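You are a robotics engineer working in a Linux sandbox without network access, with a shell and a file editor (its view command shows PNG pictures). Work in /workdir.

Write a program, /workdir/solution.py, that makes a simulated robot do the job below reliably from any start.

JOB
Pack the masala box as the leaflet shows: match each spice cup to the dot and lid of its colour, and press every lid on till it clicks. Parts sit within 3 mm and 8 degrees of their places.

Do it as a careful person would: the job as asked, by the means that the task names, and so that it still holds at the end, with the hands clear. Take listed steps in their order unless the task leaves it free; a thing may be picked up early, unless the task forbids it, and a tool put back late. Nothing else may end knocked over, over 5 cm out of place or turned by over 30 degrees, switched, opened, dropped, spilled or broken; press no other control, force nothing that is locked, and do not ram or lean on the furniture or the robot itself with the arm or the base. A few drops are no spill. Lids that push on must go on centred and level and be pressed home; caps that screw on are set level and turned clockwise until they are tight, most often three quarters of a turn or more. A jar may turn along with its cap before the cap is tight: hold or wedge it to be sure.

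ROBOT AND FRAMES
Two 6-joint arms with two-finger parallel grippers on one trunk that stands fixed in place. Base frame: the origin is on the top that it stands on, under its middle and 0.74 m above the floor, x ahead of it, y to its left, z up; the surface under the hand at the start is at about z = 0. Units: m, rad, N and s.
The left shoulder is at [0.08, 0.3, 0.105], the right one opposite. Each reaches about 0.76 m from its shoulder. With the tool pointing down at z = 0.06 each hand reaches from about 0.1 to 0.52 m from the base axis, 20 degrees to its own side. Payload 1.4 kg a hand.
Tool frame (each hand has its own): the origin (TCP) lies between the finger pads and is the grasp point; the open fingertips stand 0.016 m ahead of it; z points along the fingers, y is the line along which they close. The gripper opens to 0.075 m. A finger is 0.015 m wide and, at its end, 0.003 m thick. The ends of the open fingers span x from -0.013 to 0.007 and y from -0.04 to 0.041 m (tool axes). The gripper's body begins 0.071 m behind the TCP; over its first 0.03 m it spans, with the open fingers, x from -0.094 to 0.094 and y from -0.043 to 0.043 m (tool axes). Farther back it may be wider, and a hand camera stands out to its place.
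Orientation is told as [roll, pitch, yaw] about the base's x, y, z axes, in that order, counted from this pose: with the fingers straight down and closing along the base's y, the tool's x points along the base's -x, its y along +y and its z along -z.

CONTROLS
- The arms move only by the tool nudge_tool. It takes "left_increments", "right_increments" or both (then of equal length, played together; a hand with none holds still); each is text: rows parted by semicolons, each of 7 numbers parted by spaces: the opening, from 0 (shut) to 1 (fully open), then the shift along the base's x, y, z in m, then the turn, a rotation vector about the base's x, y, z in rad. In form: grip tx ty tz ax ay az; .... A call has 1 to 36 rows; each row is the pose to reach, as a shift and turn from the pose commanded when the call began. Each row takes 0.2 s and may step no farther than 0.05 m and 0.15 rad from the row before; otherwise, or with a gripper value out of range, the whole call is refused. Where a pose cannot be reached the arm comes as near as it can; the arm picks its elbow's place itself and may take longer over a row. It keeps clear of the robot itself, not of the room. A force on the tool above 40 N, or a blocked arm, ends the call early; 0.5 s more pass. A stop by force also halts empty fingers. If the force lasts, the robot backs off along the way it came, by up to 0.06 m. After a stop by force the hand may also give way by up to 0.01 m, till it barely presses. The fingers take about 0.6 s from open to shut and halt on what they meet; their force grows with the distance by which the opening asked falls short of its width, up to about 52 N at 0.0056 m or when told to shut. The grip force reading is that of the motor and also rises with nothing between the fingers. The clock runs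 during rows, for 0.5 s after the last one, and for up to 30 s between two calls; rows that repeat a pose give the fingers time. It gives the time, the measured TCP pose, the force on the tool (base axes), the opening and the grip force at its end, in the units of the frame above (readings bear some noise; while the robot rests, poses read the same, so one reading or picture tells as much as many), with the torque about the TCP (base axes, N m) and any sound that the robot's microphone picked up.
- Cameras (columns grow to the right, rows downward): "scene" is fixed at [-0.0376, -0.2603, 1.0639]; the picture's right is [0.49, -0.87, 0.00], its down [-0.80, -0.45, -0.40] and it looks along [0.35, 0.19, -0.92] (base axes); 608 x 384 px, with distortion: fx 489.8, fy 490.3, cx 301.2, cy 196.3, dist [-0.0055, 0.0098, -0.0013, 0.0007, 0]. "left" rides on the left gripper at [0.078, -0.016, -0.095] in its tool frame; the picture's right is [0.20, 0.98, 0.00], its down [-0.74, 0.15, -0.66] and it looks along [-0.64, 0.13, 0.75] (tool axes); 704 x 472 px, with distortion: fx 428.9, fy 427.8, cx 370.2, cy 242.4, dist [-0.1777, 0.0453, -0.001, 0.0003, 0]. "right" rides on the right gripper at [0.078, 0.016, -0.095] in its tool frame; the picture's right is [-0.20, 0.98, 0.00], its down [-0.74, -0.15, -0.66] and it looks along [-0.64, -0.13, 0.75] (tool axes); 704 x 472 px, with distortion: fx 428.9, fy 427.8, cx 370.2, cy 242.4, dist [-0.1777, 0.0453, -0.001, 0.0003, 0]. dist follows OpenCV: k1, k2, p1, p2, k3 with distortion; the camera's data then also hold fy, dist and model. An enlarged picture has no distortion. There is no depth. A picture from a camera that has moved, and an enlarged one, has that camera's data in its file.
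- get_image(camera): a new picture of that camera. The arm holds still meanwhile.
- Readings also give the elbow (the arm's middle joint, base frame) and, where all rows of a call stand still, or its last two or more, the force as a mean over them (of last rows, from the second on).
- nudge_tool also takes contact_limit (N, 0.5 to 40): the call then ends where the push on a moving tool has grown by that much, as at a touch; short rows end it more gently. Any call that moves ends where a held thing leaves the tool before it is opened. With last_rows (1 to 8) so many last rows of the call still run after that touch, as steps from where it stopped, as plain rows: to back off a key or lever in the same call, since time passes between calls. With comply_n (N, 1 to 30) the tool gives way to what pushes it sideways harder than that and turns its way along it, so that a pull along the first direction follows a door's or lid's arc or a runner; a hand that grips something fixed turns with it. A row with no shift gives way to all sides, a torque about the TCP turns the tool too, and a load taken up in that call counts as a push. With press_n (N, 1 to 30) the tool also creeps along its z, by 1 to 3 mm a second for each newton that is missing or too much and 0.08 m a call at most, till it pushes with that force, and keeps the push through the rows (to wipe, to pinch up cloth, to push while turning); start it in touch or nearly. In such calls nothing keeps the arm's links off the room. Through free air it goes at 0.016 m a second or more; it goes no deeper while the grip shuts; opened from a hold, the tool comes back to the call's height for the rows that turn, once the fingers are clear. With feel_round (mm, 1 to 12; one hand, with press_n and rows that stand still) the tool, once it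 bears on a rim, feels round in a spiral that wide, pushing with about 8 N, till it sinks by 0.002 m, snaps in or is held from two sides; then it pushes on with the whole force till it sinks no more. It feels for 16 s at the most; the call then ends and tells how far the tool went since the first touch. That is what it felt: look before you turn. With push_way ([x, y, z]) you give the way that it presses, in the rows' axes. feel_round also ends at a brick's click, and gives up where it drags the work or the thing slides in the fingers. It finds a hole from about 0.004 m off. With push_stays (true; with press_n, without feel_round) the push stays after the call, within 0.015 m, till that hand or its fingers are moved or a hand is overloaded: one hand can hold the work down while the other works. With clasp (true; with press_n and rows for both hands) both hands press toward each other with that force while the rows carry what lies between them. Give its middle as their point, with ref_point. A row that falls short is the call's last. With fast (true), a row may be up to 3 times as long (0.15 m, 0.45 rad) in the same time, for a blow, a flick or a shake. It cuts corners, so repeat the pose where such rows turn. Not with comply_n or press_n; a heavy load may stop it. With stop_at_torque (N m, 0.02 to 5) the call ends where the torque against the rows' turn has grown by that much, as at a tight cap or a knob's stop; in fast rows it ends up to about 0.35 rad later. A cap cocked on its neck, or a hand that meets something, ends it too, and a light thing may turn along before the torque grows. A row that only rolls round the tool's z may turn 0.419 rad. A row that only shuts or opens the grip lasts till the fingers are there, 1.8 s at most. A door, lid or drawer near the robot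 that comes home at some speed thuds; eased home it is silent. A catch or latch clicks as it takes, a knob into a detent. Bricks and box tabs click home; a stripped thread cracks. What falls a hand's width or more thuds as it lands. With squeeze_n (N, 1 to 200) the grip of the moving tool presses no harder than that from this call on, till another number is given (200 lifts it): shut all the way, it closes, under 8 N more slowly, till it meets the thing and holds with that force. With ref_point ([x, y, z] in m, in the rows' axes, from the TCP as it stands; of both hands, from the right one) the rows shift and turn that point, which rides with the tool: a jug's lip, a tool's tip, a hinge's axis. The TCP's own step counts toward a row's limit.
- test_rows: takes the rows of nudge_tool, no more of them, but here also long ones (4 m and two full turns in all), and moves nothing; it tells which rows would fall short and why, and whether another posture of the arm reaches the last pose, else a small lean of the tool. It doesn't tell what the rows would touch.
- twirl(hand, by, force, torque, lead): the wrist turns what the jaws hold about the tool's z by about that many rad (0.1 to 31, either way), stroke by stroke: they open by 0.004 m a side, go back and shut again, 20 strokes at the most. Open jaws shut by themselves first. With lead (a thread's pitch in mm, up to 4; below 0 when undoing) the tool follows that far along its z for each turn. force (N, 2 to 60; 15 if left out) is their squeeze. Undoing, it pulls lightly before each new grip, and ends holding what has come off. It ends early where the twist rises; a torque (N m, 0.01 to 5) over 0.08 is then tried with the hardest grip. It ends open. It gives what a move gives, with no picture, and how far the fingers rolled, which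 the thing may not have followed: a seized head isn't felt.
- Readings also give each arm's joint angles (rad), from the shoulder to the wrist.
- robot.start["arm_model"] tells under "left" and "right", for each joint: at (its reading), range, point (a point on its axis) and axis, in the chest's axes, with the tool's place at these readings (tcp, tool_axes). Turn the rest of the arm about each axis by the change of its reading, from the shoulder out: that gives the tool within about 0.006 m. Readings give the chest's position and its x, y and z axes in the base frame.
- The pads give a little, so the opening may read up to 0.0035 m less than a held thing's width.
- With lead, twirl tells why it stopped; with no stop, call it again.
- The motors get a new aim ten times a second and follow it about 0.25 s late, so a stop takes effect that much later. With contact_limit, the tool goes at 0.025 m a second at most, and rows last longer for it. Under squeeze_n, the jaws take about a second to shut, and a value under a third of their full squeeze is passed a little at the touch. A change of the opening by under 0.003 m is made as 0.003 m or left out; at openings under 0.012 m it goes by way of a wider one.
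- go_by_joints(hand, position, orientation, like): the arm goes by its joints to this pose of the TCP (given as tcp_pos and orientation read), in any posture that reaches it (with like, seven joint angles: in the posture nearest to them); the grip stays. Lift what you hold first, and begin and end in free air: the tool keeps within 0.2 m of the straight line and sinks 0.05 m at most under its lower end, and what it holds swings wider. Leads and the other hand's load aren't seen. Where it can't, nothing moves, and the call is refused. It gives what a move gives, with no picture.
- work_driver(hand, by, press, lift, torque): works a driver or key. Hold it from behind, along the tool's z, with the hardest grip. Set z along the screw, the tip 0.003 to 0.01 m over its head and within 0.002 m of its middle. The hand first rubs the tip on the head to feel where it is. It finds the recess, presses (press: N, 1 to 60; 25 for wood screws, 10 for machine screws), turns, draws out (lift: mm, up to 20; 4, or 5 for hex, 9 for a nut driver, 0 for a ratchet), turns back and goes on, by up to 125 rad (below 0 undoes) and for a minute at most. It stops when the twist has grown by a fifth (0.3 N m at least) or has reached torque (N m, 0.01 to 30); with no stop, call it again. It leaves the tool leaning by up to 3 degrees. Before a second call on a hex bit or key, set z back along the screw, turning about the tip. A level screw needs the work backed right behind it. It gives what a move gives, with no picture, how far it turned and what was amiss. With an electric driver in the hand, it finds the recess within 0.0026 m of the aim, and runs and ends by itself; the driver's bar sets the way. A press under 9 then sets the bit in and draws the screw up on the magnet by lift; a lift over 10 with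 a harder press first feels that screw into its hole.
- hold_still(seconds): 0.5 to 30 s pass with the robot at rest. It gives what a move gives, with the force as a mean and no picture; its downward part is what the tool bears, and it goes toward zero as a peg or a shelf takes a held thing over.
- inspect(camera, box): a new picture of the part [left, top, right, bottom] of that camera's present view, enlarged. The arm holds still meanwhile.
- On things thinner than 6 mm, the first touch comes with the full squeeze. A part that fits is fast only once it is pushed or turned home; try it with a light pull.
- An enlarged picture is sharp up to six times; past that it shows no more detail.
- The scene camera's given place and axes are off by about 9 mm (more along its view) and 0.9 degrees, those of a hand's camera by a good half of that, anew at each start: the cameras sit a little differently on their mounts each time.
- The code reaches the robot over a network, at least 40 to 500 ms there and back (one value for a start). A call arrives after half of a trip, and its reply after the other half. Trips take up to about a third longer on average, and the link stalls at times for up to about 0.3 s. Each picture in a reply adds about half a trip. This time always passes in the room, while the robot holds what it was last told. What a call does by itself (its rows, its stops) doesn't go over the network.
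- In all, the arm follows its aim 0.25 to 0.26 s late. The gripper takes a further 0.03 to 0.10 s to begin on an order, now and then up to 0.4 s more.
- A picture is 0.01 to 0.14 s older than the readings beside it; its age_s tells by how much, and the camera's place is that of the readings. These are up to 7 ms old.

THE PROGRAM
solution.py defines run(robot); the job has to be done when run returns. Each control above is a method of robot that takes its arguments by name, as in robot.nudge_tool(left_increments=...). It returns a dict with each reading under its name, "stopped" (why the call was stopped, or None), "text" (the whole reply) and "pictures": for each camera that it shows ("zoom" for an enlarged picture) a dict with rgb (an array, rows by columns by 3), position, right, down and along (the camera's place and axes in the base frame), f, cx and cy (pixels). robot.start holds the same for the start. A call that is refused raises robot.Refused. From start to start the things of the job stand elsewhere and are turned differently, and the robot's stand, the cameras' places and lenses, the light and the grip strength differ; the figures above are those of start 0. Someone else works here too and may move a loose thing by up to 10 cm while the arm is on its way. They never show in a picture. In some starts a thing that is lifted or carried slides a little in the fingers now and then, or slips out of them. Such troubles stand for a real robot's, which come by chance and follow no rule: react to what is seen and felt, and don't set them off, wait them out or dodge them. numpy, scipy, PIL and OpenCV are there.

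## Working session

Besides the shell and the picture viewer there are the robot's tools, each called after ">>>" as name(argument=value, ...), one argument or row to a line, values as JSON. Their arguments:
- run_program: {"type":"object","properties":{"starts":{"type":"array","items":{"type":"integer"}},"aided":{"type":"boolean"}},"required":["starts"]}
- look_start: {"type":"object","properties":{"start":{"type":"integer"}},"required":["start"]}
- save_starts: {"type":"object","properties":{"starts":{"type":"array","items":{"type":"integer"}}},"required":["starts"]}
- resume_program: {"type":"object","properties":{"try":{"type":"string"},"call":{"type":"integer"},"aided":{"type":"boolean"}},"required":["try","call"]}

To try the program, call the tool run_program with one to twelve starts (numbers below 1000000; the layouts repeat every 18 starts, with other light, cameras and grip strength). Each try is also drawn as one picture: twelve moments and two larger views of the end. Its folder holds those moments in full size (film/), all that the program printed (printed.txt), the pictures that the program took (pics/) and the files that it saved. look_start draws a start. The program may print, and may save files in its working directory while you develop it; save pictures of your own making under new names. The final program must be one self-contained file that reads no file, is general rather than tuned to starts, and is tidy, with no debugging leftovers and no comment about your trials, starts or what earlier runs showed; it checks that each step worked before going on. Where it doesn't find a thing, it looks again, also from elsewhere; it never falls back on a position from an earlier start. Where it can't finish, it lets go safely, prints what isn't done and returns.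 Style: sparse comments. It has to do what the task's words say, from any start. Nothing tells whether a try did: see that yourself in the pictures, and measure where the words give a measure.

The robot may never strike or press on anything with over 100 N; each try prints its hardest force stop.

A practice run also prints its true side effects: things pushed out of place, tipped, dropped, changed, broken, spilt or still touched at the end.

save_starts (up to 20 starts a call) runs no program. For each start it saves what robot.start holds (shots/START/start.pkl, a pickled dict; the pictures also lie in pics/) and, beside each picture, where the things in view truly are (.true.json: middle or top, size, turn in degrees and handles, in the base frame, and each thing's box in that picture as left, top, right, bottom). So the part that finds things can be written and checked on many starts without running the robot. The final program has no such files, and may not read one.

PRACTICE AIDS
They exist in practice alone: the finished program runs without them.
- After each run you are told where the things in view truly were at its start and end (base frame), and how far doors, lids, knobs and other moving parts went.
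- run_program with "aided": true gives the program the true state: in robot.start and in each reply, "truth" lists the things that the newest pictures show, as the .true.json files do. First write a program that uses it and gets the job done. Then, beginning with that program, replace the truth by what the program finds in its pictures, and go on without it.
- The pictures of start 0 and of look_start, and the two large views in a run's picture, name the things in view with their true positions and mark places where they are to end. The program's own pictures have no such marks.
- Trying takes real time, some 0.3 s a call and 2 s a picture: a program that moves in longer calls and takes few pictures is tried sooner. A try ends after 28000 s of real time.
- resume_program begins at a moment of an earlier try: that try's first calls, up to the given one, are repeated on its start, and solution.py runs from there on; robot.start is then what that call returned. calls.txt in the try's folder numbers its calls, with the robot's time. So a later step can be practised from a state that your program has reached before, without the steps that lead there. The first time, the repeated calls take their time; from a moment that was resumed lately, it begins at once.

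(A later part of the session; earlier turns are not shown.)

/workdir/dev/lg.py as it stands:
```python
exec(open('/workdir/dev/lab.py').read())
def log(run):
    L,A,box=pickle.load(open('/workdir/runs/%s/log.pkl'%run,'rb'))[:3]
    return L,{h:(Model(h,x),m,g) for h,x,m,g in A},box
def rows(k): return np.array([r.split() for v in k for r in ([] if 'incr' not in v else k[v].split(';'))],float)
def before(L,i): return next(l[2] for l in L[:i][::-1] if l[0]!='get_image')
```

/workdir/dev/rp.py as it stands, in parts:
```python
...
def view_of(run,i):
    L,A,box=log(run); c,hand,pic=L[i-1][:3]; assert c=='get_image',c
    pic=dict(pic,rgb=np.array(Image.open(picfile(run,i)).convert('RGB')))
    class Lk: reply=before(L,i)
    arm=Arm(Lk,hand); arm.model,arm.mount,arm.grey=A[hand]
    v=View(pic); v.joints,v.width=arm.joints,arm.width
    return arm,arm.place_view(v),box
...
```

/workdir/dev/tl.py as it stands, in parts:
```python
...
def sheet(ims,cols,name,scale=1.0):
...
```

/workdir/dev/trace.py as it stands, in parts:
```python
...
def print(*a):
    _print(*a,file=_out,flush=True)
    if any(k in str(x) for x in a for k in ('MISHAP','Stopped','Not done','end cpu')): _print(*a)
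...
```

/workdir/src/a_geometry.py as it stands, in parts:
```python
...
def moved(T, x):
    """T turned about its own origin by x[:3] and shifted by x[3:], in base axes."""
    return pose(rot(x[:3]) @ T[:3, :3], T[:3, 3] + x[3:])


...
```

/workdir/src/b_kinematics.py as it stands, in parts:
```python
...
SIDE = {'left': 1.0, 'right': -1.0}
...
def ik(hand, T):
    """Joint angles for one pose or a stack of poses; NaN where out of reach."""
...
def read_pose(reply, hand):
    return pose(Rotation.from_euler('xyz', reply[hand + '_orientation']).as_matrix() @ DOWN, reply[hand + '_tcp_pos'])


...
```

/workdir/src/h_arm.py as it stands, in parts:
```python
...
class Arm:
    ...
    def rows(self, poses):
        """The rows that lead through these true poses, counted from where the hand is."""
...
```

>>> run_program(
  starts=[15,2,3,0],
)

```text
start 15: the program ran to its end; ended at 746 s after 525 calls; force stops 0; side effects: none; picture: runs/013_start15/film.png
truly, at the start (base frame, m): chilli cup middle [0.332, 0.015, 0.03], turned -93.0 degrees; fennel cup middle [0.475, 0.156, 0.03], turned 154.0 degrees; mustard cup middle [0.21, 0.123, 0.027], turned 5.0 degrees; cumin cup middle [0.257, -0.003, 0.03], turned -80.0 degrees; coriander cup middle [0.4, 0.09, 0.03], turned -90.0 degrees; spice spoon middle [0.271, -0.53, 0.059], turned -90.0 degrees; spice cup lid middle [0.265, -0.17, 0.025], turned -90.0 degrees; spice cup lid middle [0.309, 0.111, 0.025], turned 131.0 degrees; spice cup lid middle [0.367, -0.357, 0.025], turned -73.0 degrees; spice cup lid middle [0.227, -0.464, 0.025], turned -29.0 degrees; spice cup lid middle [0.265, -0.26, 0.025], turned -90.0 degrees; spice cup lid middle [0.244, 0.238, 0.022], turned -158.0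 degrees; spice cup lid middle [0.25, -0.09, 0.025], turned 111.0 degrees; masala box lid middle [0.432, -0.538, 0.042], turned -5.0 degrees; masala box middle [0.43, -0.184, 0.032], turned -90.0 degrees; spice parts board middle [0.38, -0.17, 0.017], turned -90.0 degrees
truly, at the end (base frame, m): spice cup lid middle [0.432, -0.17, 0.058], turned -103.0 degrees; spice cup lid middle [0.486, -0.203, 0.058], turned -51.0 degrees; spice cup lid middle [0.485, -0.138, 0.058], turned 43.0 degrees; spice cup lid middle [0.432, -0.107, 0.058], turned -74.0 degrees; spice cup lid middle [0.376, -0.139, 0.058], turned -156.0 degrees; masala box lid middle [0.431, -0.17, 0.073], turned 47.0 degrees; spice parts board middle [0.38, -0.17, 0.017], turned -90.0 degrees; masala box middle [0.431, -0.185, 0.032], turned -90.0 degrees
 205.5 #120 MISHAP ('cup', 'white') it slipped out of the fingers
 269.0 #171 MISHAP ('cup', 'black') it does not sit right
 276.2 #175 MISHAP ('cup', 'black') it is not where it was
 616.9 #418 MISHAP ('spoon', None) it does not sit right
 620.6 #422 MISHAP ('spoon', None) it is not where it was
 681.8 #463 MISHAP ('spoon', None) it is not where it was
 696.1 #473 MISHAP ('spoon', None) it is not where it was
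 702.7 #477 MISHAP ('spoon', None) it is not where it was
 717.4 #487 MISHAP ('spoon', None) it is not where it was
 722.8 #491 MISHAP ('spoon', None) it is not where it was
 742.8 #504 MISHAP ('spoon', None) the grasp missed
Stopped at the spoon: the grasp missed.
 745.6 end cpu 105 pics 150 calls 505 packed 15

start 2: the program ran to its end; ended at 431 s after 251 calls; force stops 0; side effects: db fennel is still touched; picture: runs/013_start2/film.png
truly, at the start (base frame, m): turmeric cup middle [0.45, 0.129, 0.03], turned 11.0 degrees; chilli cup middle [0.341, 0.393, 0.026], turned -153.0 degrees; fennel cup middle [0.433, 0.219, 0.03], turned 79.0 degrees; salt cup middle [0.363, 0.138, 0.03], turned 89.0 degrees; mustard cup middle [0.472, 0.302, 0.03], turned -134.0 degrees; cumin cup middle [0.16, 0.241, 0.027], turned 4.0 degrees; coriander cup middle [0.252, 0.258, 0.03], turned 169.0 degrees; spice spoon middle [0.221, -0.38, 0.059], turned -90.0 degrees; spice cup lid middle [0.186, -0.013, 0.025], turned -11.0 degrees; spice cup lid middle [0.172, 0.161, 0.025], turned 176.0 degrees; spice cup lid middle [0.157, -0.21, 0.021], turned -143.0 degrees; spice cup lid middle [0.19, -0.312, 0.025], turned -2.0 degrees; spice cup lid middle [0.215, -0.11, 0.025], turned -90.0 degrees; spice cup lid middle [0.187, 0.366, 0.024], turned -42.0 degrees; spice cup lid middle [0.215, 0.068, 0.025], turned -90.0 degrees; masala box lid middle [0.378, -0.3, 0.042], turned -90.0 degrees
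truly, at the end (base frame, m): turmeric cup middle [0.381, -0.02, 0.034], turned -30.0 degrees; chilli cup middle [0.38, -0.082, 0.034], turned 82.0 degrees; fennel cup middle [0.254, 0.469, 0.156], turned 143.0 degrees; salt cup middle [0.363, 0.138, 0.03], turned 89.0 degrees; mustard cup middle [0.472, 0.302, 0.03], turned -134.0 degrees; cumin cup middle [0.16, 0.241, 0.027], turned 4.0 degrees; coriander cup middle [0.252, 0.258, 0.03], turned 169.0 degrees; spice cup lid middle [0.186, -0.013, 0.025], turned -11.0 degrees; spice cup lid middle [0.172, 0.161, 0.025], turned 176.0 degrees; spice cup lid middle [0.157, -0.21, 0.021], turned -143.0 degrees; spice cup lid middle [0.19, -0.312, 0.025], turned -2.0 degrees; spice cup lid middle [0.215, -0.11, 0.025], turned -90.0 degrees; spice cup lid middle [0.187, 0.366, 0.024], turned -42.0 degrees; spice cup lid middle [0.215, 0.068, 0.025], turned -90.0 degrees; masala box lid middle [0.378, -0.3, 0.042], turned -90.0 degrees; ghee pot middle [0.155, -0.875, 0.021], turned -90.0 degrees
 145.3 #80 MISHAP ('cup', 'green') the box is not where it was
 183.7 #101 MISHAP ('cup', 'green') the box is not where it was
 223.6 #124 MISHAP ('cup', 'green') the box is not where it was
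 263.6 #148 MISHAP ('cup', 'green') the box is not where it was
 302.4 #169 MISHAP ('cup', 'green') the box is not where it was
 340.9 #191 MISHAP ('cup', 'green') the box is not where it was
 383.1 #215 MISHAP ('cup', 'green') the box is not where it was
 423.5 #239 MISHAP ('cup', 'green') the box is not where it was
Stopped at the green cup: the box is not where it was.
 430.7 end cpu 44 pics 73 calls 241 packed 2

start 3: the program ran to its end; ended at 807 s after 606 calls; force stops 1, the hardest at 45 N; side effects: none; picture: runs/013_start3/film.png
truly, at the start (base frame, m): turmeric cup middle [0.495, 0.15, 0.03], turned -90.0 degrees; chilli cup middle [0.204, 0.387, 0.025], turned 92.0 degrees; fennel cup middle [0.549, 0.316, 0.027], turned -167.0 degrees; salt cup middle [0.4, 0.15, 0.03], turned -90.0 degrees; mustard cup middle [0.285, 0.379, 0.03], turned -77.0 degrees; cumin cup middle [0.408, 0.375, 0.03], turned -87.0 degrees; coriander cup middle [0.4, 0.24, 0.03], turned -90.0 degrees; spice spoon middle [0.271, -0.38, 0.059], turned -90.0 degrees; spice cup lid middle [0.265, -0.02, 0.025], turned -90.0 degrees; spice cup lid middle [0.206, 0.181, 0.021], turned 60.0 degrees; spice cup lid middle [0.244, -0.258, 0.025], turned 78.0 degrees; spice cup lid middle [0.21, -0.39, 0.022], turned -18.0 degrees; spice cup lid middle [0.374, -0.208, 0.025], turned -79.0 degrees; spice cup lid middle [0.305, 0.236, 0.025], turned -95.0 degrees; spice cup lid middle [0.207, 0.089, 0.021], turned -10.0 degrees; masala box lid middle [0.409, -0.399, 0.042], turned 94.0 degrees
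truly, at the end (base frame, m): fennel cup middle [0.486, -0.05, 0.034], turned 86.0 degrees; spice cup lid middle [0.431, -0.02, 0.058], turned -109.0 degrees; spice cup lid middle [0.431, -0.082, 0.058], turned 17.0 degrees; spice cup lid middle [0.486, -0.05, 0.058], turned 114.0 degrees; spice cup lid middle [0.486, 0.011, 0.058], turned 146.0 degrees; spice cup lid middle [0.431, 0.044, 0.058], turned -18.0 degrees; spice cup lid middle [0.377, 0.012, 0.058], turned -120.0 degrees; spice cup lid middle [0.377, -0.051, 0.058], turned -39.0 degrees; masala box lid middle [0.431, -0.019, 0.073], turned 147.0 degrees; ghee pot middle [0.205, -0.875, 0.021], turned -90.0 degrees
  87.3 #43 MISHAP ('cup', 'yellow') the hand does not get there
 153.1 #86 MISHAP ('cup', 'red') the box is not where it was
 187.9 #113 MISHAP ('cup', 'red') the hand does not get there
 336.6 #230 MISHAP ('cup', 'black') the hand does not get there
 432.7 #304 MISHAP ('cup', 'orange') the hand does not get there
 612.2 #444 MISHAP ('lid', 'black') the hand does not get there
 739.9 #538 MISHAP ('cover', None) stopped in row 1 (right hand): the force on the tool passed its limit at 45 N (the readings are from after the stop); the commanded pose is now the measured one
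Stopped at the glass lid: it is nowhere to be seen.
 807.2 end cpu 92 pics 158 calls 584 packed 14

start 0: the program ran to its end; ended at 733 s after 507 calls; force stops 0; side effects: none; picture: runs/013_start0/film.png
truly, at the start (base frame, m): turmeric cup middle [0.495, 0.119, 0.03], turned -111.0 degrees; chilli cup middle [0.354, 0.342, 0.026], turned 5.0 degrees; fennel cup middle [0.303, 0.238, 0.03], turned 50.0 degrees; salt cup middle [0.402, 0.075, 0.03], turned 14.0 degrees; mustard cup middle [0.534, 0.294, 0.03], turned -78.0 degrees; cumin cup middle [0.486, 0.22, 0.03], turned 98.0 degrees; coriander cup middle [0.205, 0.335, 0.025], turned 128.0 degrees; spice spoon middle [0.271, -0.43, 0.059], turned -90.0 degrees; spice cup lid middle [0.265, -0.07, 0.025], turned -90.0 degrees; spice cup lid middle [0.223, 0.141, 0.025], turned -78.0 degrees; spice cup lid middle [0.26, -0.21, 0.025], turned -131.0 degrees; spice cup lid middle [0.214, -0.405, 0.024], turned -172.0 degrees; spice cup lid middle [0.32, 0.093, 0.025], turned -172.0 degrees; spice cup lid middle [0.214, 0.237, 0.024], turned 101.0 degrees; spice cup lid middle [0.265, 0.018, 0.025], turned -90.0 degrees; masala box lid middle [0.428, -0.35, 0.042], turned -90.0 degrees
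truly, at the end (base frame, m): turmeric cup middle [0.43, -0.069, 0.034], turned -135.0 degrees; chilli cup middle [0.431, -0.134, 0.034], turned -109.0 degrees; fennel cup middle [0.484, -0.101, 0.034], turned -96.0 degrees; salt cup middle [0.485, -0.038, 0.034], turned -3.0 degrees; mustard cup middle [0.431, -0.008, 0.034], turned -147.0 degrees; spice spoon middle [0.483, -0.282, 0.016], turned -87.0 degrees; spice cup lid middle [0.43, -0.069, 0.058], turned -108.0 degrees; spice cup lid middle [0.431, -0.134, 0.058], turned -121.0 degrees; spice cup lid middle [0.484, -0.101, 0.058], turned -131.0 degrees; spice cup lid middle [0.485, -0.038, 0.058], turned -32.0 degrees; spice cup lid middle [0.431, -0.008, 0.058], turned -172.0 degrees; spice cup lid middle [0.375, -0.039, 0.058], turned 152.0 degrees; spice cup lid middle [0.375, -0.101, 0.058], turned -115.0 degrees; masala box lid middle [0.43, -0.07, 0.073], turned -50.0 degrees; spice parts board middle [0.38, -0.07, 0.017], turned -90.0 degrees
 121.6 #69 MISHAP ('cup', 'red') the hand does not get there
 443.1 #293 MISHAP ('lid', 'white') the robot is in its own way
 608.4 #405 MISHAP ('spoon', None) it is not where it was
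 629.3 #418 MISHAP ('spoon', None) the box is not where it was
 646.9 #432 MISHAP ('spoon', None) it is not where it was
 661.5 #442 MISHAP ('spoon', None) it is not where it was
Stopped at the spoon: it is nowhere to be seen.
 733.0 end cpu 90 pics 145 calls 487 packed 15
```

```bash
cd /workdir; for r in 15 0; do echo == $r; grep -n -A70 "PLAN ('spoon'" runs/013_start$r/trace.txt | head -48 | cut -d- -f2- | cut -c1-170; done
```

```text
== 15
529.8   12.1] t1 0.6 right [10.  0.  0.] None
 591.8 #399 observe ('spoon', None) ('q0.48 s1.00 p0.37', [273.8, -530.5, 12.3], 1)
 595.0 #401   settled [ 0.3  0.2 -0.3] [1.4 3.  2.6]
 597.4 #402 {'squeeze_n': 20} None [] [-0.3  0.4  0.3] w 23.6 16.5
 599.0 #404 load spoon q0.40 s0.72 p0.09 pt [-0.4 -0.8 -0.9] lean [ 8.8 -0. ] w 23.6
 603.2 #406 load spoon q0.44 s0.72 p0.13 pt [ 0.1 -0.2 -1.4] lean [8.3 0.1] w 23.6
 603.2 box q0.36 s0.50 p0.71 2 [1.9 1.8 4.4 0.5 0.  0.4]
 605.5 #408 load spoon q0.41 s0.71 p0.10 pt [ 0.9 -0.  -2.3] lean [8.  0.2] w 23.6
 605.5 box q0.38 s0.52 p0.80 2 [ 3.1  1.4 -8.2  0.8  0.5 -0.3]
 610.6 #413   settled [-0.1  0.4  0.9] [ 1.9  0.3 -2.2]
 616.9 box q0.38 s0.52 p0.83 2 [ 3.1  1.1  1.  -0.2 -0.1  0.6]
 616.9 #418 VERIFY ('spoon', None) q0.42 s0.84 p0.12 [-0.6  5.   0.4] tilt 6.4
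 616.9 #418 MISHAP ('spoon', None) it does not sit right
 618.8 box q0.36 s0.94 p1.14 2 [-0.6  0.9  8.  -1.3 -0.   1.1]
294.9   15. ] t0 0.3 right [10.  0.  0.] None
 620.6 #422 observe ('spoon', None) None
 620.6 #422 MISHAP ('spoon', None) it is not where it was
 622.7 box q0.36 s0.94 p1.10 2 [ 1.2  2.1  1.3 -0.3  0.8  0.7]
 624.4 #426 observe ('spoon', None) None
 627.2 #428 observe ('spoon', None) None
 631.4 #430 observe ('spoon', None) None
 635.7 #432 observe ('spoon', None) None
 637.9 #434 observe ('spoon', None) None
 640.8 #436 observe ('spoon', None) None
 642.9 #438 observe ('spoon', None) None
 646.9 #440 observe ('spoon', None) None
 648.9 #442 observe ('spoon', None) None
 657.2 #446 observe ('spoon', None) None
 659.2 #448 observe ('spoon', None) None
 664.8 #451 observe ('spoon', None) None
 667.0 #453 observe ('spoon', None) None
 670.0 #455 observe ('spoon', None) None
 672.2 #457 observe ('spoon', None) None
 676.4 #459 observe ('spoon', None) None
 678.8 #461 observe ('spoon', None) ('q0.38 s0.45 p0.07', [448.7, -297.8, 11.3], 1)
297.8   11.3] t1 1.4 right [30. 12.  0.] None
 681.8 #463 observe ('spoon', None) None
 681.8 #463 MISHAP ('spoon', None) it is not where it was
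 684.1 box q0.36 s0.94 p1.11 2 [-0.6  2.5 -1.3  0.4 -1.4  0.5]
 685.8 #467 observe ('spoon', None) None
 688.4 #469 observe ('spoon', None) None
 692.4 #471 observe ('spoon', None) ('q0.38 s0.73 p0.12', [273.2, -529.3, 12.0], 0)
529.3   12. ] t0 1.6 right [30. 12.  0.] None
 696.1 #473 observe ('spoon', None) None
 696.1 #473 MISHAP ('spoon', None) it is not where it was
 699.6 box q0.36 s0.94 p1.18 2 [-0.6  2.  -2.9  0.  -0.   0.6]
292.8   11.6] t0 1.9 right [10. 24.  0.] None
 702.7 #477 observe ('spoon', None) None
== 0
431.6   12.4] t0 0.6 right [10.  0.  0.] None
 608.4 #405 observe ('spoon', None) None
 608.4 #405 MISHAP ('spoon', None) it is not where it was
 611.8 box q0.30 s0.90 p-0.06 4 [ 0.7 -2.3  4.5  0.   0.9  1.4]
 615.3 #409 observe ('spoon', None) ('q0.44 s1.00 p0.29', [263.0, -431.4, 12.5], 0)
431.4   12.5] t0 1.6 right [30. 12.  0.] None
 618.0 #411 observe ('spoon', None) ('q0.39 s0.87 p0.17', [260.9, -433.0, 11.4], 0)
 621.1 #413   settled [ 0.1 -0.   0.4] [ 1.6 -4.6  1.8]
 623.3 #414 {'squeeze_n': 20} None [] [ 0.3  0.5 -0.4] w 24.3 16.7
 624.9 #416 load spoon q0.40 s0.76 p0.10 pt [ 2.7  0.9 -5.6] lean [28.3 12.1] w 24.3
 629.3 #418 load spoon q0.40 s0.76 p0.10 pt [  6.4   1.5 -10.7] lean [23.1 12.2] w 24.3
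 629.3 box q0.31 s0.11 p0.18 5 None
 629.3 #418 MISHAP ('spoon', None) the box is not where it was
 629.3 #419 load spoon q0.39 s0.80 p0.09 pt [  7.5   1.6 -12.1] lean [22.4 12. ] w 24.3
 632.4 #421 load spoon q0.36 s0.78 p0.06 pt [  7.5   1.7 -12.1] lean [22.1 12.1] w 24.3
 634.7 #423 load spoon q0.38 s0.74 p0.08 pt [ 5.2  1.1 -8.9] lean [23.7 12. ] w 24.3
 636.2 #425 load spoon q0.36 s0.73 p0.06 pt [ 4.6  1.1 -7.9] lean [24.  12.1] w 24.3
 644.4 box q0.30 s0.91 p0.02 4 [-0.4 -1.9 -2.2  0.1 -1.5  0.1]
287.    12. ] t0 0.4 right [10.  0.  0.] None
 646.9 #432 observe ('spoon', None) None
 646.9 #432 MISHAP ('spoon', None) it is not where it was
 649.3 box q0.29 s0.91 p-0.08 4 [ 0.2 -0.2  2.8 -0.6  0.5  0.1]
 651.6 #436 observe ('spoon', None) None
 654.2 #438 observe ('spoon', None) None
 658.2 #440 observe ('spoon', None) ('q0.34 s1.00 p0.09', [263.8, -431.6, 11.5], 0)
431.6   11.5] t0 2.8 right [ 30. -12.   0.] None
 661.5 #442 observe ('spoon', None) None
 661.5 #442 MISHAP ('spoon', None) it is not where it was
 665.0 box q0.30 s0.91 p0.07 4 [-0.6 -0.6 -2.5  0.3 -1.   0.1]
 668.5 #446 observe ('spoon', None) None
 671.4 #448 observe ('spoon', None) None
 675.4 #450 observe ('spoon', None) None
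 679.3 #452 observe ('spoon', None) None
 681.7 #454 observe ('spoon', None) None
 684.5 #456 observe ('spoon', None) None
 686.7 #458 observe ('spoon', None) None
 694.5 #461 observe ('spoon', None) None
 696.6 #463 observe ('spoon', None) None
 699.1 #465 observe ('spoon', None) None
 701.4 #467 observe ('spoon', None) None
 705.6 #470 observe ('spoon', None) None
 708.0 #472 observe ('spoon', None) None
 711.0 #474 observe ('spoon', None) None
 713.2 #476 observe ('spoon', None) None
 722.4 #480 observe ('spoon', None) None
 724.5 #482 observe ('spoon', None) None
 727.3 #484 observe ('spoon', None) None
 729.4 #486 observe ('spoon', None) None
```

View /workdir/runs/013_start15/film.png

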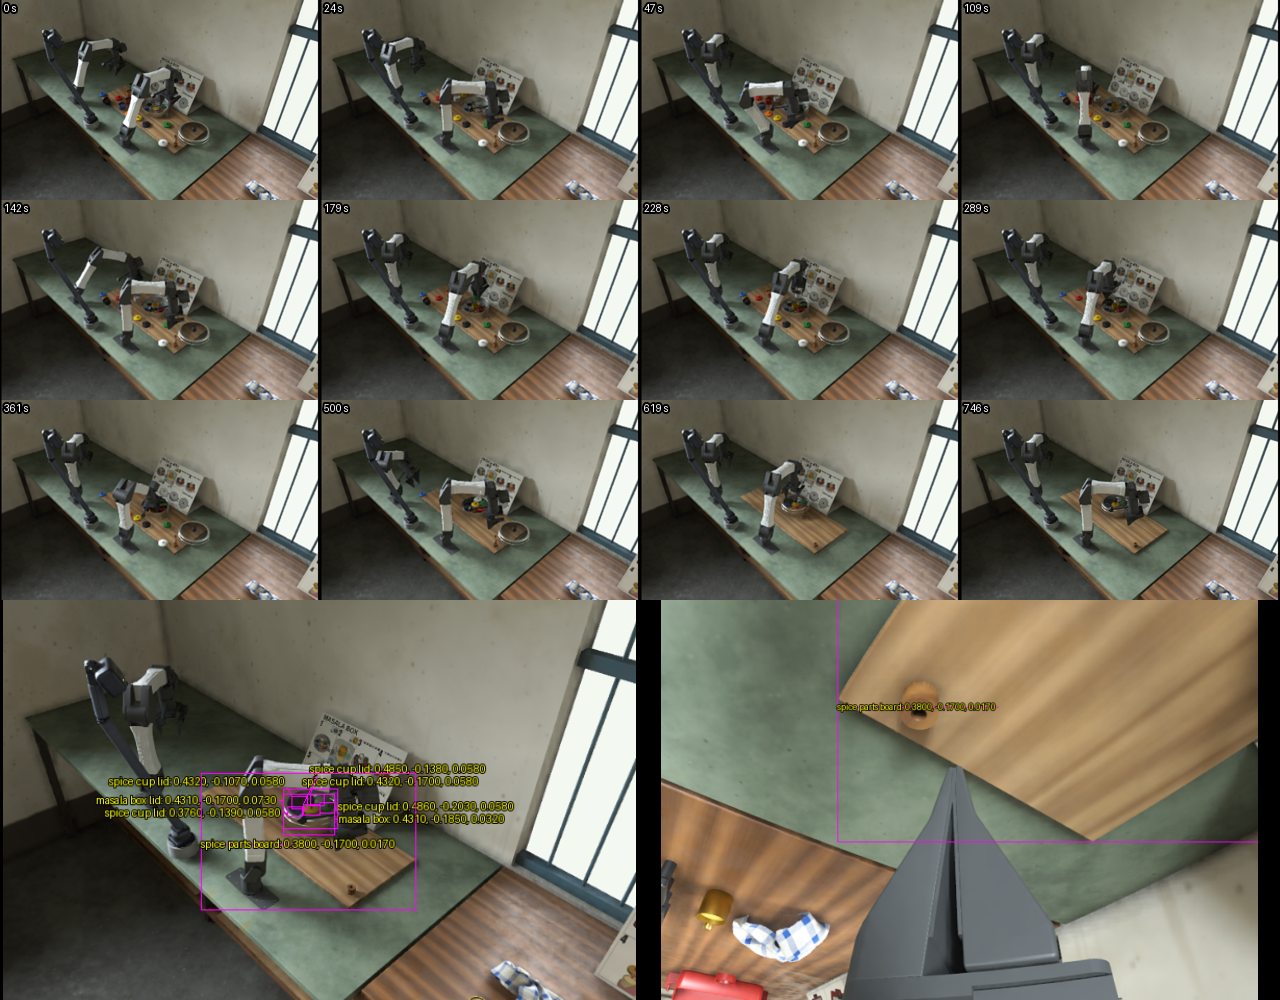

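```bash
cd /workdir && cat > tmp/a.py <<'E'
exec(open('dev/rp.py').read())
ims=[view_of('013_start15',i)[1].rgb for i in (399,408,418)]+[view_of('013_start0',i)[1].rgb for i in (405,416,418)]
sheet(ims,3,'a',0.8)
E
python tmp/a.py
```

```text
(no output)
```

View /workdir/tmp/a.png

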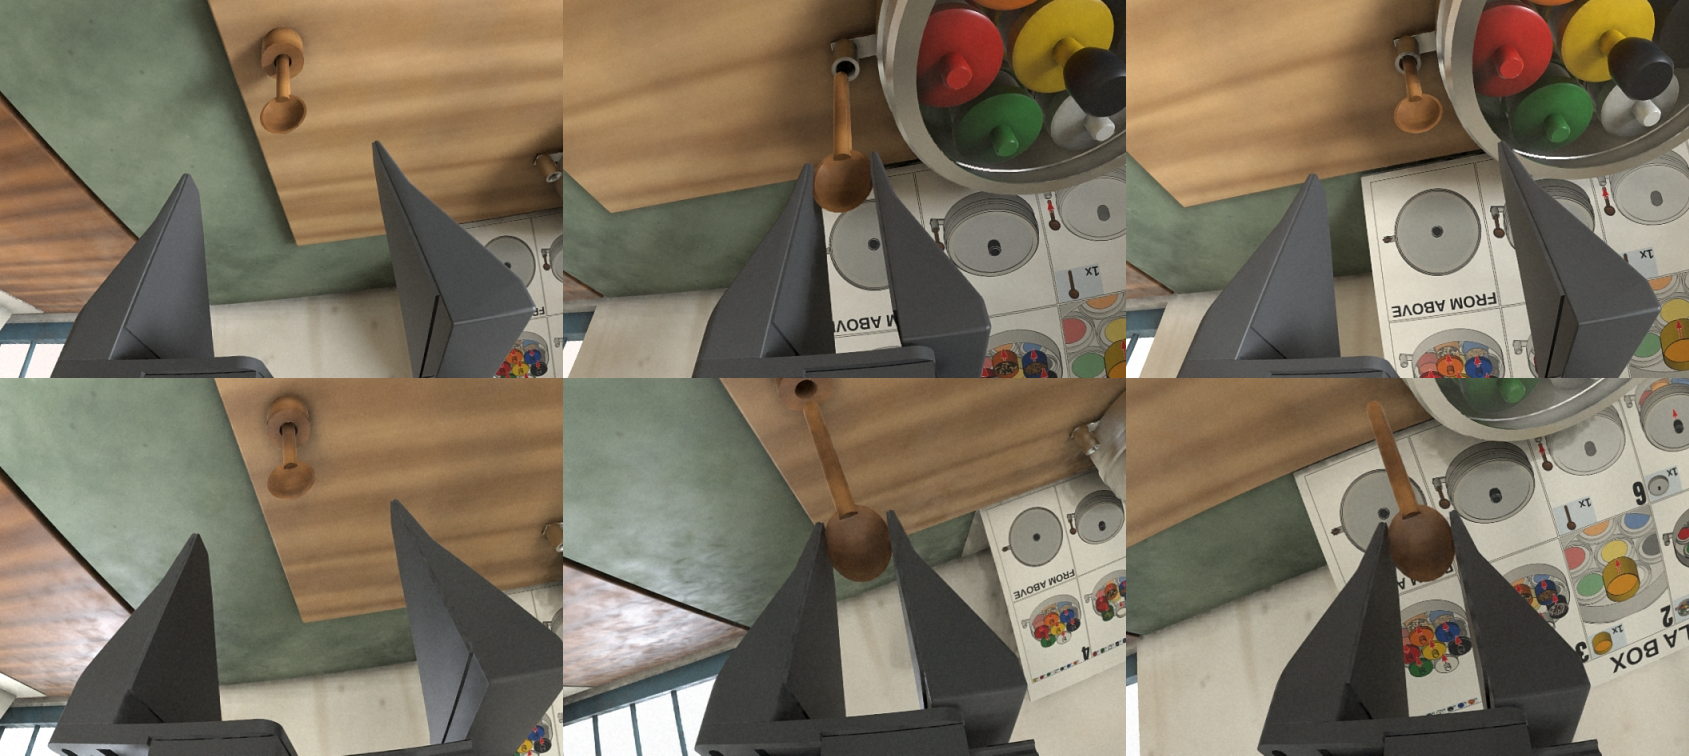

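```bash
cd /workdir && grep -B9 -m2 MISHAP runs/013_start2/trace.txt | cut -c1-150; echo; grep -B3 "does not get there\|not where" runs/013_start3/trace.txt runs/013_start0/trace.txt -h| grep -v spoon | cut -c1-150 | head -40; grep -B12 -A6 "passed its limit" runs/013_start3/trace.txt | cut -c1-200 | head -30
```

```text
 128.7 box q0.61 s0.27 p0.79 1 [ 2.   0.4 -7.   0.7 -0.  -0.5]
 128.7 #71 VERIFY ('cup', 'red') q0.52 s0.90 p0.34 [-0.6  1.5  1.6] tilt 0.3
 128.7 PLAN ('cup', 'green') [435.6 218.3  11.3] t0 1.3 left [26.  0. -2.] None
 132.7 #73 observe ('cup', 'green') ('q0.65 s1.00 p0.70', [435.3, 216.4, 11.2], 0)
 137.7 #75   settled [-0.3  0.3 -0.6] [-2.  -1.   8.9]
 139.8 #76 {'squeeze_n': 25} None [] [ 0.4  0.6 -0.7] w 50.9 21.0
 141.2 #78 load cup q0.70 s0.79 p0.59 pt [ 1.   0.1 -1.9] lean [26.3  0. ] w 50.9
 145.3 #80 load cup q0.68 s0.79 p0.57 pt [ 1.1  0.1 -2.1] lean [26.3 -0. ] w 50.9
 145.3 box q0.59 s0.12 p0.46 5 None
 145.3 #80 MISHAP ('cup', 'green') the box is not where it was
--
 152.3 #85 load cup q0.72 s0.79 p0.64 pt [ 1.   0.1 -1.9] lean [26.3  0. ] w 50.9
 164.3 box q0.63 s0.92 p3.41 1 [-0.8 -0.8 10.7  0.  -0.8 -0.3]
 164.3 PLAN ('cup', 'green') [365.5 240.6  12. ] t0 1.3 left [ 26.   0. -11.] None
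 170.8 #94 observe ('cup', 'green') ('q0.65 s1.00 p0.70', [366.7, 240.5, 11.3], 0)
 175.3 #96   settled [ 0.4 -0.5 -0. ] [-3.6 -2.1  1.1]
 177.4 #97 {'squeeze_n': 25} None [] [ 0.3 -0.1  0.2] w 50.7 21.6
 178.8 #99 load cup q0.70 s0.78 p0.59 pt [ 0.8  0.1 -2.4] lean [25.9 -0.2] w 50.7
 183.7 #101 load cup q0.67 s0.78 p0.60 pt [ 1.6  0.1 -1.6] lean [25.  -0.3] w 50.5
 183.7 box q0.60 s0.11 p0.44 5 None
 183.7 #101 MISHAP ('cup', 'green') the box is not where it was

  82.3 #38 load cup q0.80 s0.79 p0.67 pt [ 0.9  0.1 -2.5] lean [20.  -0.1] w 50.8
  82.3 box q0.63 s0.51 p1.43 1 [-1.3  0.6 -0.6 -0.6 -0.9  1. ]
  87.3 #43   settled [ 1.  -0.6  1.7] [-2.4 -4.5  0.2]
  87.3 #43 MISHAP ('cup', 'yellow') the hand does not get there
--
 144.9 #83 load cup q0.78 s0.75 p0.65 pt [ 1.   0.2 -1. ] lean [34.   0.4] w 50.8
 153.1 #86 load cup q0.68 s0.76 p0.54 pt [ 1.4  0.1 -1.5] lean [34.   0.5] w 50.8
 153.1 box q0.71 s0.14 p0.52 5 None
 153.1 #86 MISHAP ('cup', 'red') the box is not where it was
--
 182.7 #108 load cup q0.70 s0.80 p0.52 pt [ 0.4  0.1 -2. ] lean [11.4  0.2] w 50.8
 182.7 box q0.67 s0.57 p1.97 1 [ 2.7 -1.4  1.5 -0.7  0.6  0.8]
 187.9 #113   settled [-2.1 -1.5 -1.9] [-0.7  5.2  1.8]
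 187.9 #113 MISHAP ('cup', 'red') the hand does not get there
--
 331.6 #225 load cup q0.63 s0.79 p0.40 pt [-0.5  0.  -1.1] lean [12.6  0.1] w 51.0
 331.6 box q0.62 s0.54 p2.16 1 [-1.7  0.7  1.   0.5  0.1  1.1]
 336.6 #230   settled [ 1.5 -1.5  0.4] [-5.9 -4.4  1.7]
 336.6 #230 MISHAP ('cup', 'black') the hand does not get there
--
 427.7 #299 load cup q0.75 s0.78 p0.62 pt [ 1.3  0.1 -2.5] lean [19.7 -0.7] w 50.6
 427.7 box q0.52 s0.56 p1.83 1 [-1.1  1.9  2.2  0.3 -0.   1. ]
 432.7 #304   settled [ 1.3 -0.   2.5] [-6.8 -5.4 -2. ]
 432.7 #304 MISHAP ('cup', 'orange') the hand does not get there
--
 607.2 #439 load lid q0.50 s0.80 p0.29 pt [ 1.3  0.1 -0. ] lean [26.7  0.2] w 13.6
 607.2 box q0.45 s0.40 p1.11 3 [  1.    0.8 -16.9  -2.4   1.6  -1. ]
 612.2 #444   settled [-0.1  1.   1.8] [ 2.1 -1.6  0.3]
 612.2 #444 MISHAP ('lid', 'black') the hand does not get there
--
 116.4 #64 load cup q0.70 s0.77 p0.56 pt [ 1.3 -0.  -0.6] lean [32.1  0.1] w 50.9
 116.4 box q0.66 s0.33 p0.88 1 [-5.1  2.7  2.   0.6  0.2 -1. ]
 121.6 #69   settled [ 1.6 -2.1  3.3] [-8.1 -4.4  1. ]
 121.6 #69 MISHAP ('cup', 'red') the hand does not get there
--
--
 629.3 box q0.31 s0.11 p0.18 5 None
--
 644.4 box q0.30 s0.91 p0.02 4 [-0.4 -1.9 -2.2  0.1 -1.5  0.1]
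--
 713.9 #520 VERIFY ('lid', 'orange') q0.74 s1.00 p0.89 [-0.  -1.2  1.2] tilt 0.2
 713.9 PLAN ('cover', None) [ 410.4 -394.6   10.5] t0 0.4 right [ 20.   0. -15.] None
 717.3 #522 observe ('cover', None) ('q0.59 s0.62 p1.74', [409.1, -393.7, 11.1], 0)
 722.0 #526   settled [ 0.2 -0.5 -0.2] [ 1.5  0.3 -3.3]
 723.2 #527 {'squeeze_n': 200} None [] [-0.1  0.  -0.3] w 26.0 56.5
 724.4 #529 load cover q0.50 s0.57 p0.78 pt [ 0.1  0.1 -0.8] lean [20.1 -0. ] w 26.0
 730.7 #532 load cover q0.36 s0.57 p0.21 pt [ 0.   0.  -0.6] lean [20.1  0. ] w 26.0
 730.7 box q0.46 s0.50 p1.61 1 [-1.5 -4.6  3.9  0.8 -0.4 -0.5]
 733.3 #534 load cover q0.43 s0.57 p0.42 pt [ 0.1  0.1 -0.7] lean [20.3 -0. ] w 26.0
 733.3 box q0.36 s0.62 p0.82 2 [ 5.3  4.4  7.3 -0.9  0.7 -1.2]
 736.0 #536   settled [ 0.1 -0.6  0.3] [-0.5  2.1  0.7]
 739.1 #537 {'press_n': 28, 'push_way': [0, 0, -1]} None ['heard: snap'] [-5.3 -2.9 24.4] w 26.0 55.8
 739.9 #538 {} stopped in row 1 (right hand): the force on the tool passed its limit at 45 N (the readings are from after the stop); the commanded pose is now the measured one ['stops so far: 1, the h
 739.9 #538 MISHAP ('cover', None) stopped in row 1 (right hand): the force on the tool passed its limit at 45 N (the readings are from after the stop); the commanded pose is now the measured one
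 741.5 #539 {} None ['stops so far: 1, the hardest at 45 N'] [-3.6 -2.6 -2.6] w 44.8 0.1
 742.5 #540 {} None ['stops so far: 1, the hardest at 45 N'] [2.8 1.4 1.8] w 74.8 0.1
 742.5 box q0.33 s0.90 p0.48 2 [ 2.5 -2.6 -3.9 -0.9  1.  -0.9]
 745.5 #542 {} None ['stops so far: 1, the hardest at 45 N'] [1.6 0.4 0.5] w 74.8 0.0
 745.5 #543 observe ('cover', None) None
 747.9 #544 {} None ['stops so far: 1, the hardest at 45 N'] [-2.1  1.1 -1.8] w 74.8 0.2
```

```bash
cd /workdir && grep -B8 -A22 "slipped" runs/013_start15/trace.txt | cut -c1-220; grep -B12 -A14 "black') it does not sit" runs/013_start15/trace.txt | cut -c1-160
```

```text
 191.8 box q0.53 s0.45 p1.09 1 [-1.3  0.4 -6.1  0.3  0.4  0.3]
 191.8 #112 VERIFY ('cup', 'green') q0.62 s0.90 p0.56 [-0.6  0.5  0.6] tilt 0.3
 191.8 PLAN ('cup', 'white') [405.6  -3.3  11.4] t0 0.6 right [13.  0. 41.] None
 194.8 #114 observe ('cup', 'white') ('q0.69 s1.00 p0.73', [404.5, -1.7, 10.9], 0)
 200.4 #116   settled [-0.1 -0.5 -0.7] [-0.1 -0.7  1.9]
 202.4 #117 {'squeeze_n': 25} None [] [ 0.1 -0.6  0.5] w 51.3 21.7
 203.6 #119 load cup q0.70 s0.80 p0.58 pt [ 0.1 -0.  -3. ] lean [12.9  0. ] w 51.3
 205.5 #120 {} stopped in row 5 (right hand): the held thing left the tool; the commanded pose is now the measured one ['stopped in row 5 (right hand): the held thing left the tool; the commanded pose is now the measured
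 205.5 #120 MISHAP ('cup', 'white') it slipped out of the fingers
 208.1 box q0.66 s0.95 p4.23 1 [ 2.1  0.3  9.5  0.  -1.   0.4]
 209.7 #125 observe ('cup', 'white') ('q0.69 s0.97 p0.68', [410.6, -8.1, 11.4], 1)
 209.7 PLAN ('cup', 'white') [410.6  -8.1  11.4] t1 0.7 right [13.  0. 10.] None
 214.0 #127 observe ('cup', 'white') ('q0.73 s1.00 p0.82', [408.9, -6.4, 11.2], 0)
 221.8 #132   settled [ 0.4 -0.6  0. ] [2.5 1.6 0.2]
 223.8 #133 {'squeeze_n': 25} None [] [-0.5 -0.7 -1.2] w 50.9 23.0
 225.1 #135 load cup q0.63 s0.80 p0.54 pt [-1.3 -0.1 -0.6] lean [13.1  0. ] w 50.9
 227.8 #137 load cup q0.54 s0.80 p0.40 pt [-1.4 -0.2 -0.5] lean [13.1  0. ] w 50.9
 227.8 box q0.52 s0.33 p0.98 1 [ 2.5  2.4 -1.2 -0.9  0.7 -0.4]
 229.7 #139 load cup q0.56 s0.80 p0.37 pt [-1.3 -0.1 -0.6] lean [13.1  0. ] w 50.9
 229.7 box q0.55 s0.37 p1.07 1 [ 3.   3.7  2.1 -0.5 -0.2  0.9]
 234.9 #144   settled [1.3 0.2 1.1] [ 3.2  0.4 -2.7]
 240.2 box q0.55 s0.41 p1.14 3 [ 2.   3.6 -8.   0.8 -2.1  0.8]
 240.2 #149 VERIFY ('cup', 'white') q0.60 s0.90 p0.45 [-1.5  0.7  0.5] tilt 1.6
 240.2 PLAN ('cup', 'black') [222.1 121.1  12.4] t27 0.9 right [13.  0. 39.] None
 244.5 #151 observe ('cup', 'black') ('q0.62 s0.88 p0.50', [223.1, 121.7, 11.4], 29)
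 248.0 #153   settled [ 0.5 -0.8 -0.1] [-5.7 -8.6 -0.9]
 250.0 #154 {'squeeze_n': 25} None [] [-0.7 -2.9  0.7] w 50.2 22.7
 251.2 #156 load cup q0.63 s0.80 p0.39 pt [-0.3 -0.2  0.3] lean [14.3 -0.2] w 50.2
 256.6 #159 load cup q0.57 s0.79 p0.32 pt [-0.8 -0.3  0.8] lean [14.  -0.3] w 50.2
 256.6 box q0.62 s0.27 p1.16 3 [-0.4 -2.1 15.   0.1  2.  -0.7]
 258.4 #161 load cup q0.57 s0.79 p0.29 pt [-1.9 -0.2  1.9] lean [13.5 -0.2] w 50.2
 240.2 PLAN ('cup', 'black') [222.1 121.1  12.4] t27 0.9 right [13.  0. 39.] None
 244.5 #151 observe ('cup', 'black') ('q0.62 s0.88 p0.50', [223.1, 121.7, 11.4], 29)
 248.0 #153   settled [ 0.5 -0.8 -0.1] [-5.7 -8.6 -0.9]
 250.0 #154 {'squeeze_n': 25} None [] [-0.7 -2.9  0.7] w 50.2 22.7
 251.2 #156 load cup q0.63 s0.80 p0.39 pt [-0.3 -0.2  0.3] lean [14.3 -0.2] w 50.2
 256.6 #159 load cup q0.57 s0.79 p0.32 pt [-0.8 -0.3  0.8] lean [14.  -0.3] w 50.2
 256.6 box q0.62 s0.27 p1.16 3 [-0.4 -2.1 15.   0.1  2.  -0.7]
 258.4 #161 load cup q0.57 s0.79 p0.29 pt [-1.9 -0.2  1.9] lean [13.5 -0.2] w 50.2
 258.4 box q0.54 s0.32 p1.02 1 [ 1.   2.4 -1.  -0.8 -0.4 -1.2]
 263.7 #166   settled [-0.  -0.2 -0.4] [ 0.5  3.7 -1.9]
 269.0 box q0.52 s0.35 p1.08 3 [ 1.8  0.6  1.2  1.7 -1.4 -0.1]
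 269.0 #171 VERIFY ('cup', 'black') q0.38 s0.89 p0.18 [ 0.  -2.8  1.5] tilt 1.6
 269.0 #171 MISHAP ('cup', 'black') it does not sit right
 272.6 box q0.62 s0.92 p3.97 1 [  1.2   1.  -12.2  -0.1  -0.6   0.3]
 272.6 PLAN ('cup', 'black') [ 433.6 -108.3   16. ] t0 2.1 right [20.  0. 97.] None
 276.2 #175 observe ('cup', 'black') None
 276.2 #175 MISHAP ('cup', 'black') it is not where it was
 280.6 box q0.59 s0.95 p3.73 1 [ 0.8 -0.3  2.7  0.2  0.5  0.3]
 282.0 #179 observe ('cup', 'black') ('q0.58 s1.00 p0.58', [432.0, -110.1, 17.4], 1)
 282.0 PLAN ('cup', 'black') [ 432.  -110.1   17.4] t1 4.2 right [ 13.   0. -63.] None
 288.7 #181 observe ('cup', 'black') ('q0.60 s0.86 p0.47', [433.9, -107.3, 16.3], 0)
 292.9 #184   settled [-0.2 -0.4 -0.4] [ 1.2 -2.1  6. ]
 294.9 #185 {'squeeze_n': 25} None [] [-0.3  0.4 -0.9] w 51.3 22.4
 296.2 #187 load cup q0.67 s0.81 p0.44 pt [-1.4 -0.1  0.8] lean [12.7  0.1] w 51.3
 303.5 #190 load cup q0.61 s0.80 p0.42 pt [-1.9 -0.3  1.3] lean [12.5  0.1] w 51.3
 303.5 box q0.61 s0.31 p1.28 3 [ 0.3 -1.4  9.1 -1.3  2.2 -1.1]
 304.9 #192 load cup q0.59 s0.80 p0.35 pt [-1.7 -0.2  1.1] lean [12.7  0.3] w 51.3
```

```bash
cd /workdir && cat > tmp/a.py <<'E'
exec(open('dev/rp.py').read())
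np.set_printoptions(precision=1,suppress=True,linewidth=170)
def show(run,a,b):
    L,A,box=log(run)
    for i in range(a-1,b):
        if L[i][0]=='get_image': print(i+1,'pic'); continue
        k=L[i][1]; hand=[h for h in SIDE if h+'_increments' in k][0]; r=rows(k)
        A0,B0=read_pose(before(L,i),hand),read_pose(L[i][2],hand)
        aim=moved(A0,np.r_[r[-1,4:],r[-1,1:4]])
        q0,q1,qa=ik(hand,A0),ik(hand,B0),ik(hand,aim)
        print(i+1,len(r),'cmd',r[-1,1:4]*1e3,'got',(B0-A0)[:3,3]*1e3,'| dq cmd',(qa-q0)*1e3,'err',(q1-qa)*1e3,'F',np.array(L[i][2][hand+'_ft_force']))
show('013_start3',39,43);print();show('013_start3',109,113);print();show('013_start0',65,69);print();show('013_start3',535,539);print();show('013_start3',514,519)
E
python tmp/a.py
```

```text
39 5 cmd [  1.9  -2.6 -32.5] got [  1.9  -3.7 -31.7] | dq cmd [   4.   -24.7  175.3 -177.4    8.1    2.6] err [ 0.4 -0.  -2.6 -0.6 -4.1 -0.7] F [ 5.3 -4.9 -0.2]
40 1 cmd [-0.   1.1 -0.8] got [-0.2  0.8 -1.6] | dq cmd [-0.4  0.   2.6  0.6  4.2  0.7] err [-0.6 -1.9  6.6 -6.9 -4.6 -1.6] F [ 2.6 -2.7 -0.2]
41 1 cmd [0.2 0.3 0.8] got [1.8 0.  2.1] | dq cmd [ 0.6  1.9 -6.6  6.9  4.6  1.6] err [-0.6  0.  -4.3 -1.6  2.6 -1.7] F [-0.5  0.7 -0.7]
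42 1 cmd [-1.6  0.3 -1.3] got [-1.9  0.8 -1.9] | dq cmd [ 0.6 -0.   4.3  1.6 -2.6  1.7] err [-0.  -2.3  6.1 -3.7  0.6 -1.1] F [-2.6  3.  -2.2]
43 1 cmd [ 0.3 -0.5  0.6] got [ 1.2 -1.   2.3] | dq cmd [ 0.   2.3 -6.1  3.8 -0.6  1.1] err [ 0.  -0.9 -4.4  0.3  1.1 -0.2] F [-2.9  3.1 -1.3]

109 5 cmd [  0.9   1.3 -36.4] got [ -0.4   0.2 -36. ] | dq cmd [   1.5   -2.4  148.4 -153.1   -0.    -0.6] err [-0.2 -9.8 14.4 -6.1  0.5 -2.8] F [ 4.5  2.9 -0.4]
110 1 cmd [ 1.4  1.1 -0.4] got [3.6 1.6 1.3] | dq cmd [  0.2   9.8 -14.4   6.1  -0.5   2.8] err [ -1.4   4.2 -13.1   4.7   0.4  -3.6] F [-4.9 -2.3 -1. ]
111 1 cmd [-2.2 -0.5 -1.7] got [-4.  -1.7 -3.8] | dq cmd [ 1.4 -4.2 13.1 -4.7 -0.4  3.6] err [ 0.  -3.2 13.5 -5.   0.5 -1.6] F [ 2.9  2.  -0.3]
112 1 cmd [1.8 1.2 2.1] got [4.  2.5 4.1] | dq cmd [ -0.    3.2 -13.5   5.   -0.4   1.6] err [ -0.6   5.  -15.7   5.4  -1.4  -1.7] F [-4.8 -2.8 -1.4]
113 1 cmd [-2.2 -1.3 -2. ] got [-4.2 -2.7 -3.9] | dq cmd [ 0.6 -5.  15.7 -5.4  1.4  1.7] err [-1.2 -4.6 14.9 -5.  -2.6 -2.8] F [ 0.5  0.5 -0.8]

65 5 cmd [  3.   -2.5 -36.9] got [  3.7  -2.7 -40.5] | dq cmd [  -0.5  -25.3  198.6 -187.8    3.2    3.2] err [-0.8  8.  -1.6 -2.5 -1.3 -2.1] F [ 4.3 -6.   0.3]
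66 1 cmd [-0.7  0.2  3.6] got [-1.  -0.1  2.8] | dq cmd [ 0.8 -8.   1.6  2.5  1.3  2.1] err [ 0.4  1.3  0.6 -1.  -1.7 -1.5] F [ 4.7 -4.5  0.9]
67 1 cmd [0.3 0.3 0.8] got [ 0.9 -0.1  1.1] | dq cmd [-0.4 -1.3 -0.6  1.   1.7  1.5] err [-0.4 -0.3  0.8 -3.8 -0.9 -1.6] F [-0.4  0.2 -1.5]
68 1 cmd [-0.6  0.4 -0.3] got [-1.6  1.1  0.4] | dq cmd [ 0.4  0.3 -0.8  3.8  0.9  1.6] err [ 0.1 -6.8  9.5 -2.7 -2.  -1.6] F [ 4.3 -4.2 -0.1]
69 1 cmd [ 1.  -0.7 -0.7] got [ 2.5 -2.4  2.7] | dq cmd [-0.1  6.8 -9.5  2.7  2.   1.6] err [ -0.5   1.8 -12.8   1.6  -1.3   1.6] F [-5.2  5.3 -1.8]

535 1 cmd [ 1.9  1.2 -5. ] got [ 2.5  1.1 -4.7] | dq cmd [ -3.1  -5.   29.8 -35.4 -10.4  -9.8] err [ 1.2  4.1 -7.9  5.4  7.1  2.6] F [ 3.7  1.8 -1.3]
536 1 cmd [-0.6  0.1 -0.3] got [-0.4 -0.4  0. ] | dq cmd [-1.2 -4.1  7.9 -5.4 -7.1 -2.6] err [-1.6  1.7 -4.3  4.6 -1.7 -1.9] F [ 3.6  3.  -0.2]
537 12 cmd [-0. -0. -0.] got [ -1.9  -0.5 -17.4] | dq cmd [-0.  0. -0.  0. -0.  0.] err [   1.8  -41.   138.4 -120.5    0.5    0.3] F [-5.3 -2.9 24.4]
538 2 cmd [-0. -0. -0.] got [0.6 2.3 2.7] | dq cmd [-0.  0. -0.  0. -0.  0.] err [  1.3 -13.7  15.  -22.   -4.8   1.7] F [3.2 1.6 7.1]
539 5 cmd [-0.2 -0.8 39.9] got [ 0.7 -1.1 36.9] | dq cmd [  -1.1   16.8 -185.5  168.8   -0.4   -1. ] err [-0.2  7.  -0.1 -1.3  4.3 -0.3] F [-3.6 -2.6 -2.6]

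514 1 cmd [ 0.5 -0.3  0.6] got [0.  0.1 0. ] | dq cmd [-0.8 -3.4  3.1 -3.7  1.6  1.9] err [ 1.7 -0.4  2.8 -2.5  0.2 -1.9] F [3.1 3.4 0.9]
515 1 cmd [ 0.5 -0.4  0.6] got [-0.1 -0.5  0.9] | dq cmd [-1.7  0.4 -2.8  2.5 -0.2  1.9] err [ 0.9 -3.3  3.4 -1.3 -0.1 -2.7] F [ 3.1  2.2 -0.4]
516 12 cmd [-0. -0. -0.] got [ -2.2  -1.6 -15.1] | dq cmd [-0.  0. -0.  0. -0. -0.] err [ -0.3 -14.8  82.4 -77.5  -0.5   3.7] F [-1.4 -1.6 27.1]
517 2 cmd [-0. -0. -0.] got [ 1.2  1.2 -0.1] | dq cmd [-0.  0. -0.  0. -0. -0.] err [-1.2  5.  -6.7 -0.1 -4.4 -1.2] F [-3.4 -0.6 26. ]
518 3 cmd [-0.1 -0.4 22. ] got [ 1.8  1.7 10. ] | dq cmd [ -0.7  -8.7 -75.   83.7  -0.2  -0.7] err [  1.3  19.3  19.3 -33.6   0.8   2.1] F [0.9 0.6 0.6]
519 3 cmd [-6.4 -5.8 34. ] got [-5.4 -6.2 30.9] | dq cmd [ -1.4 -38.8 -78.6 117.6  -0.3  -1.3] err [-0.1  6.7  2.3 -4.4  4.9 -1.1] F [ 0.4  0.1 -2.4]
```

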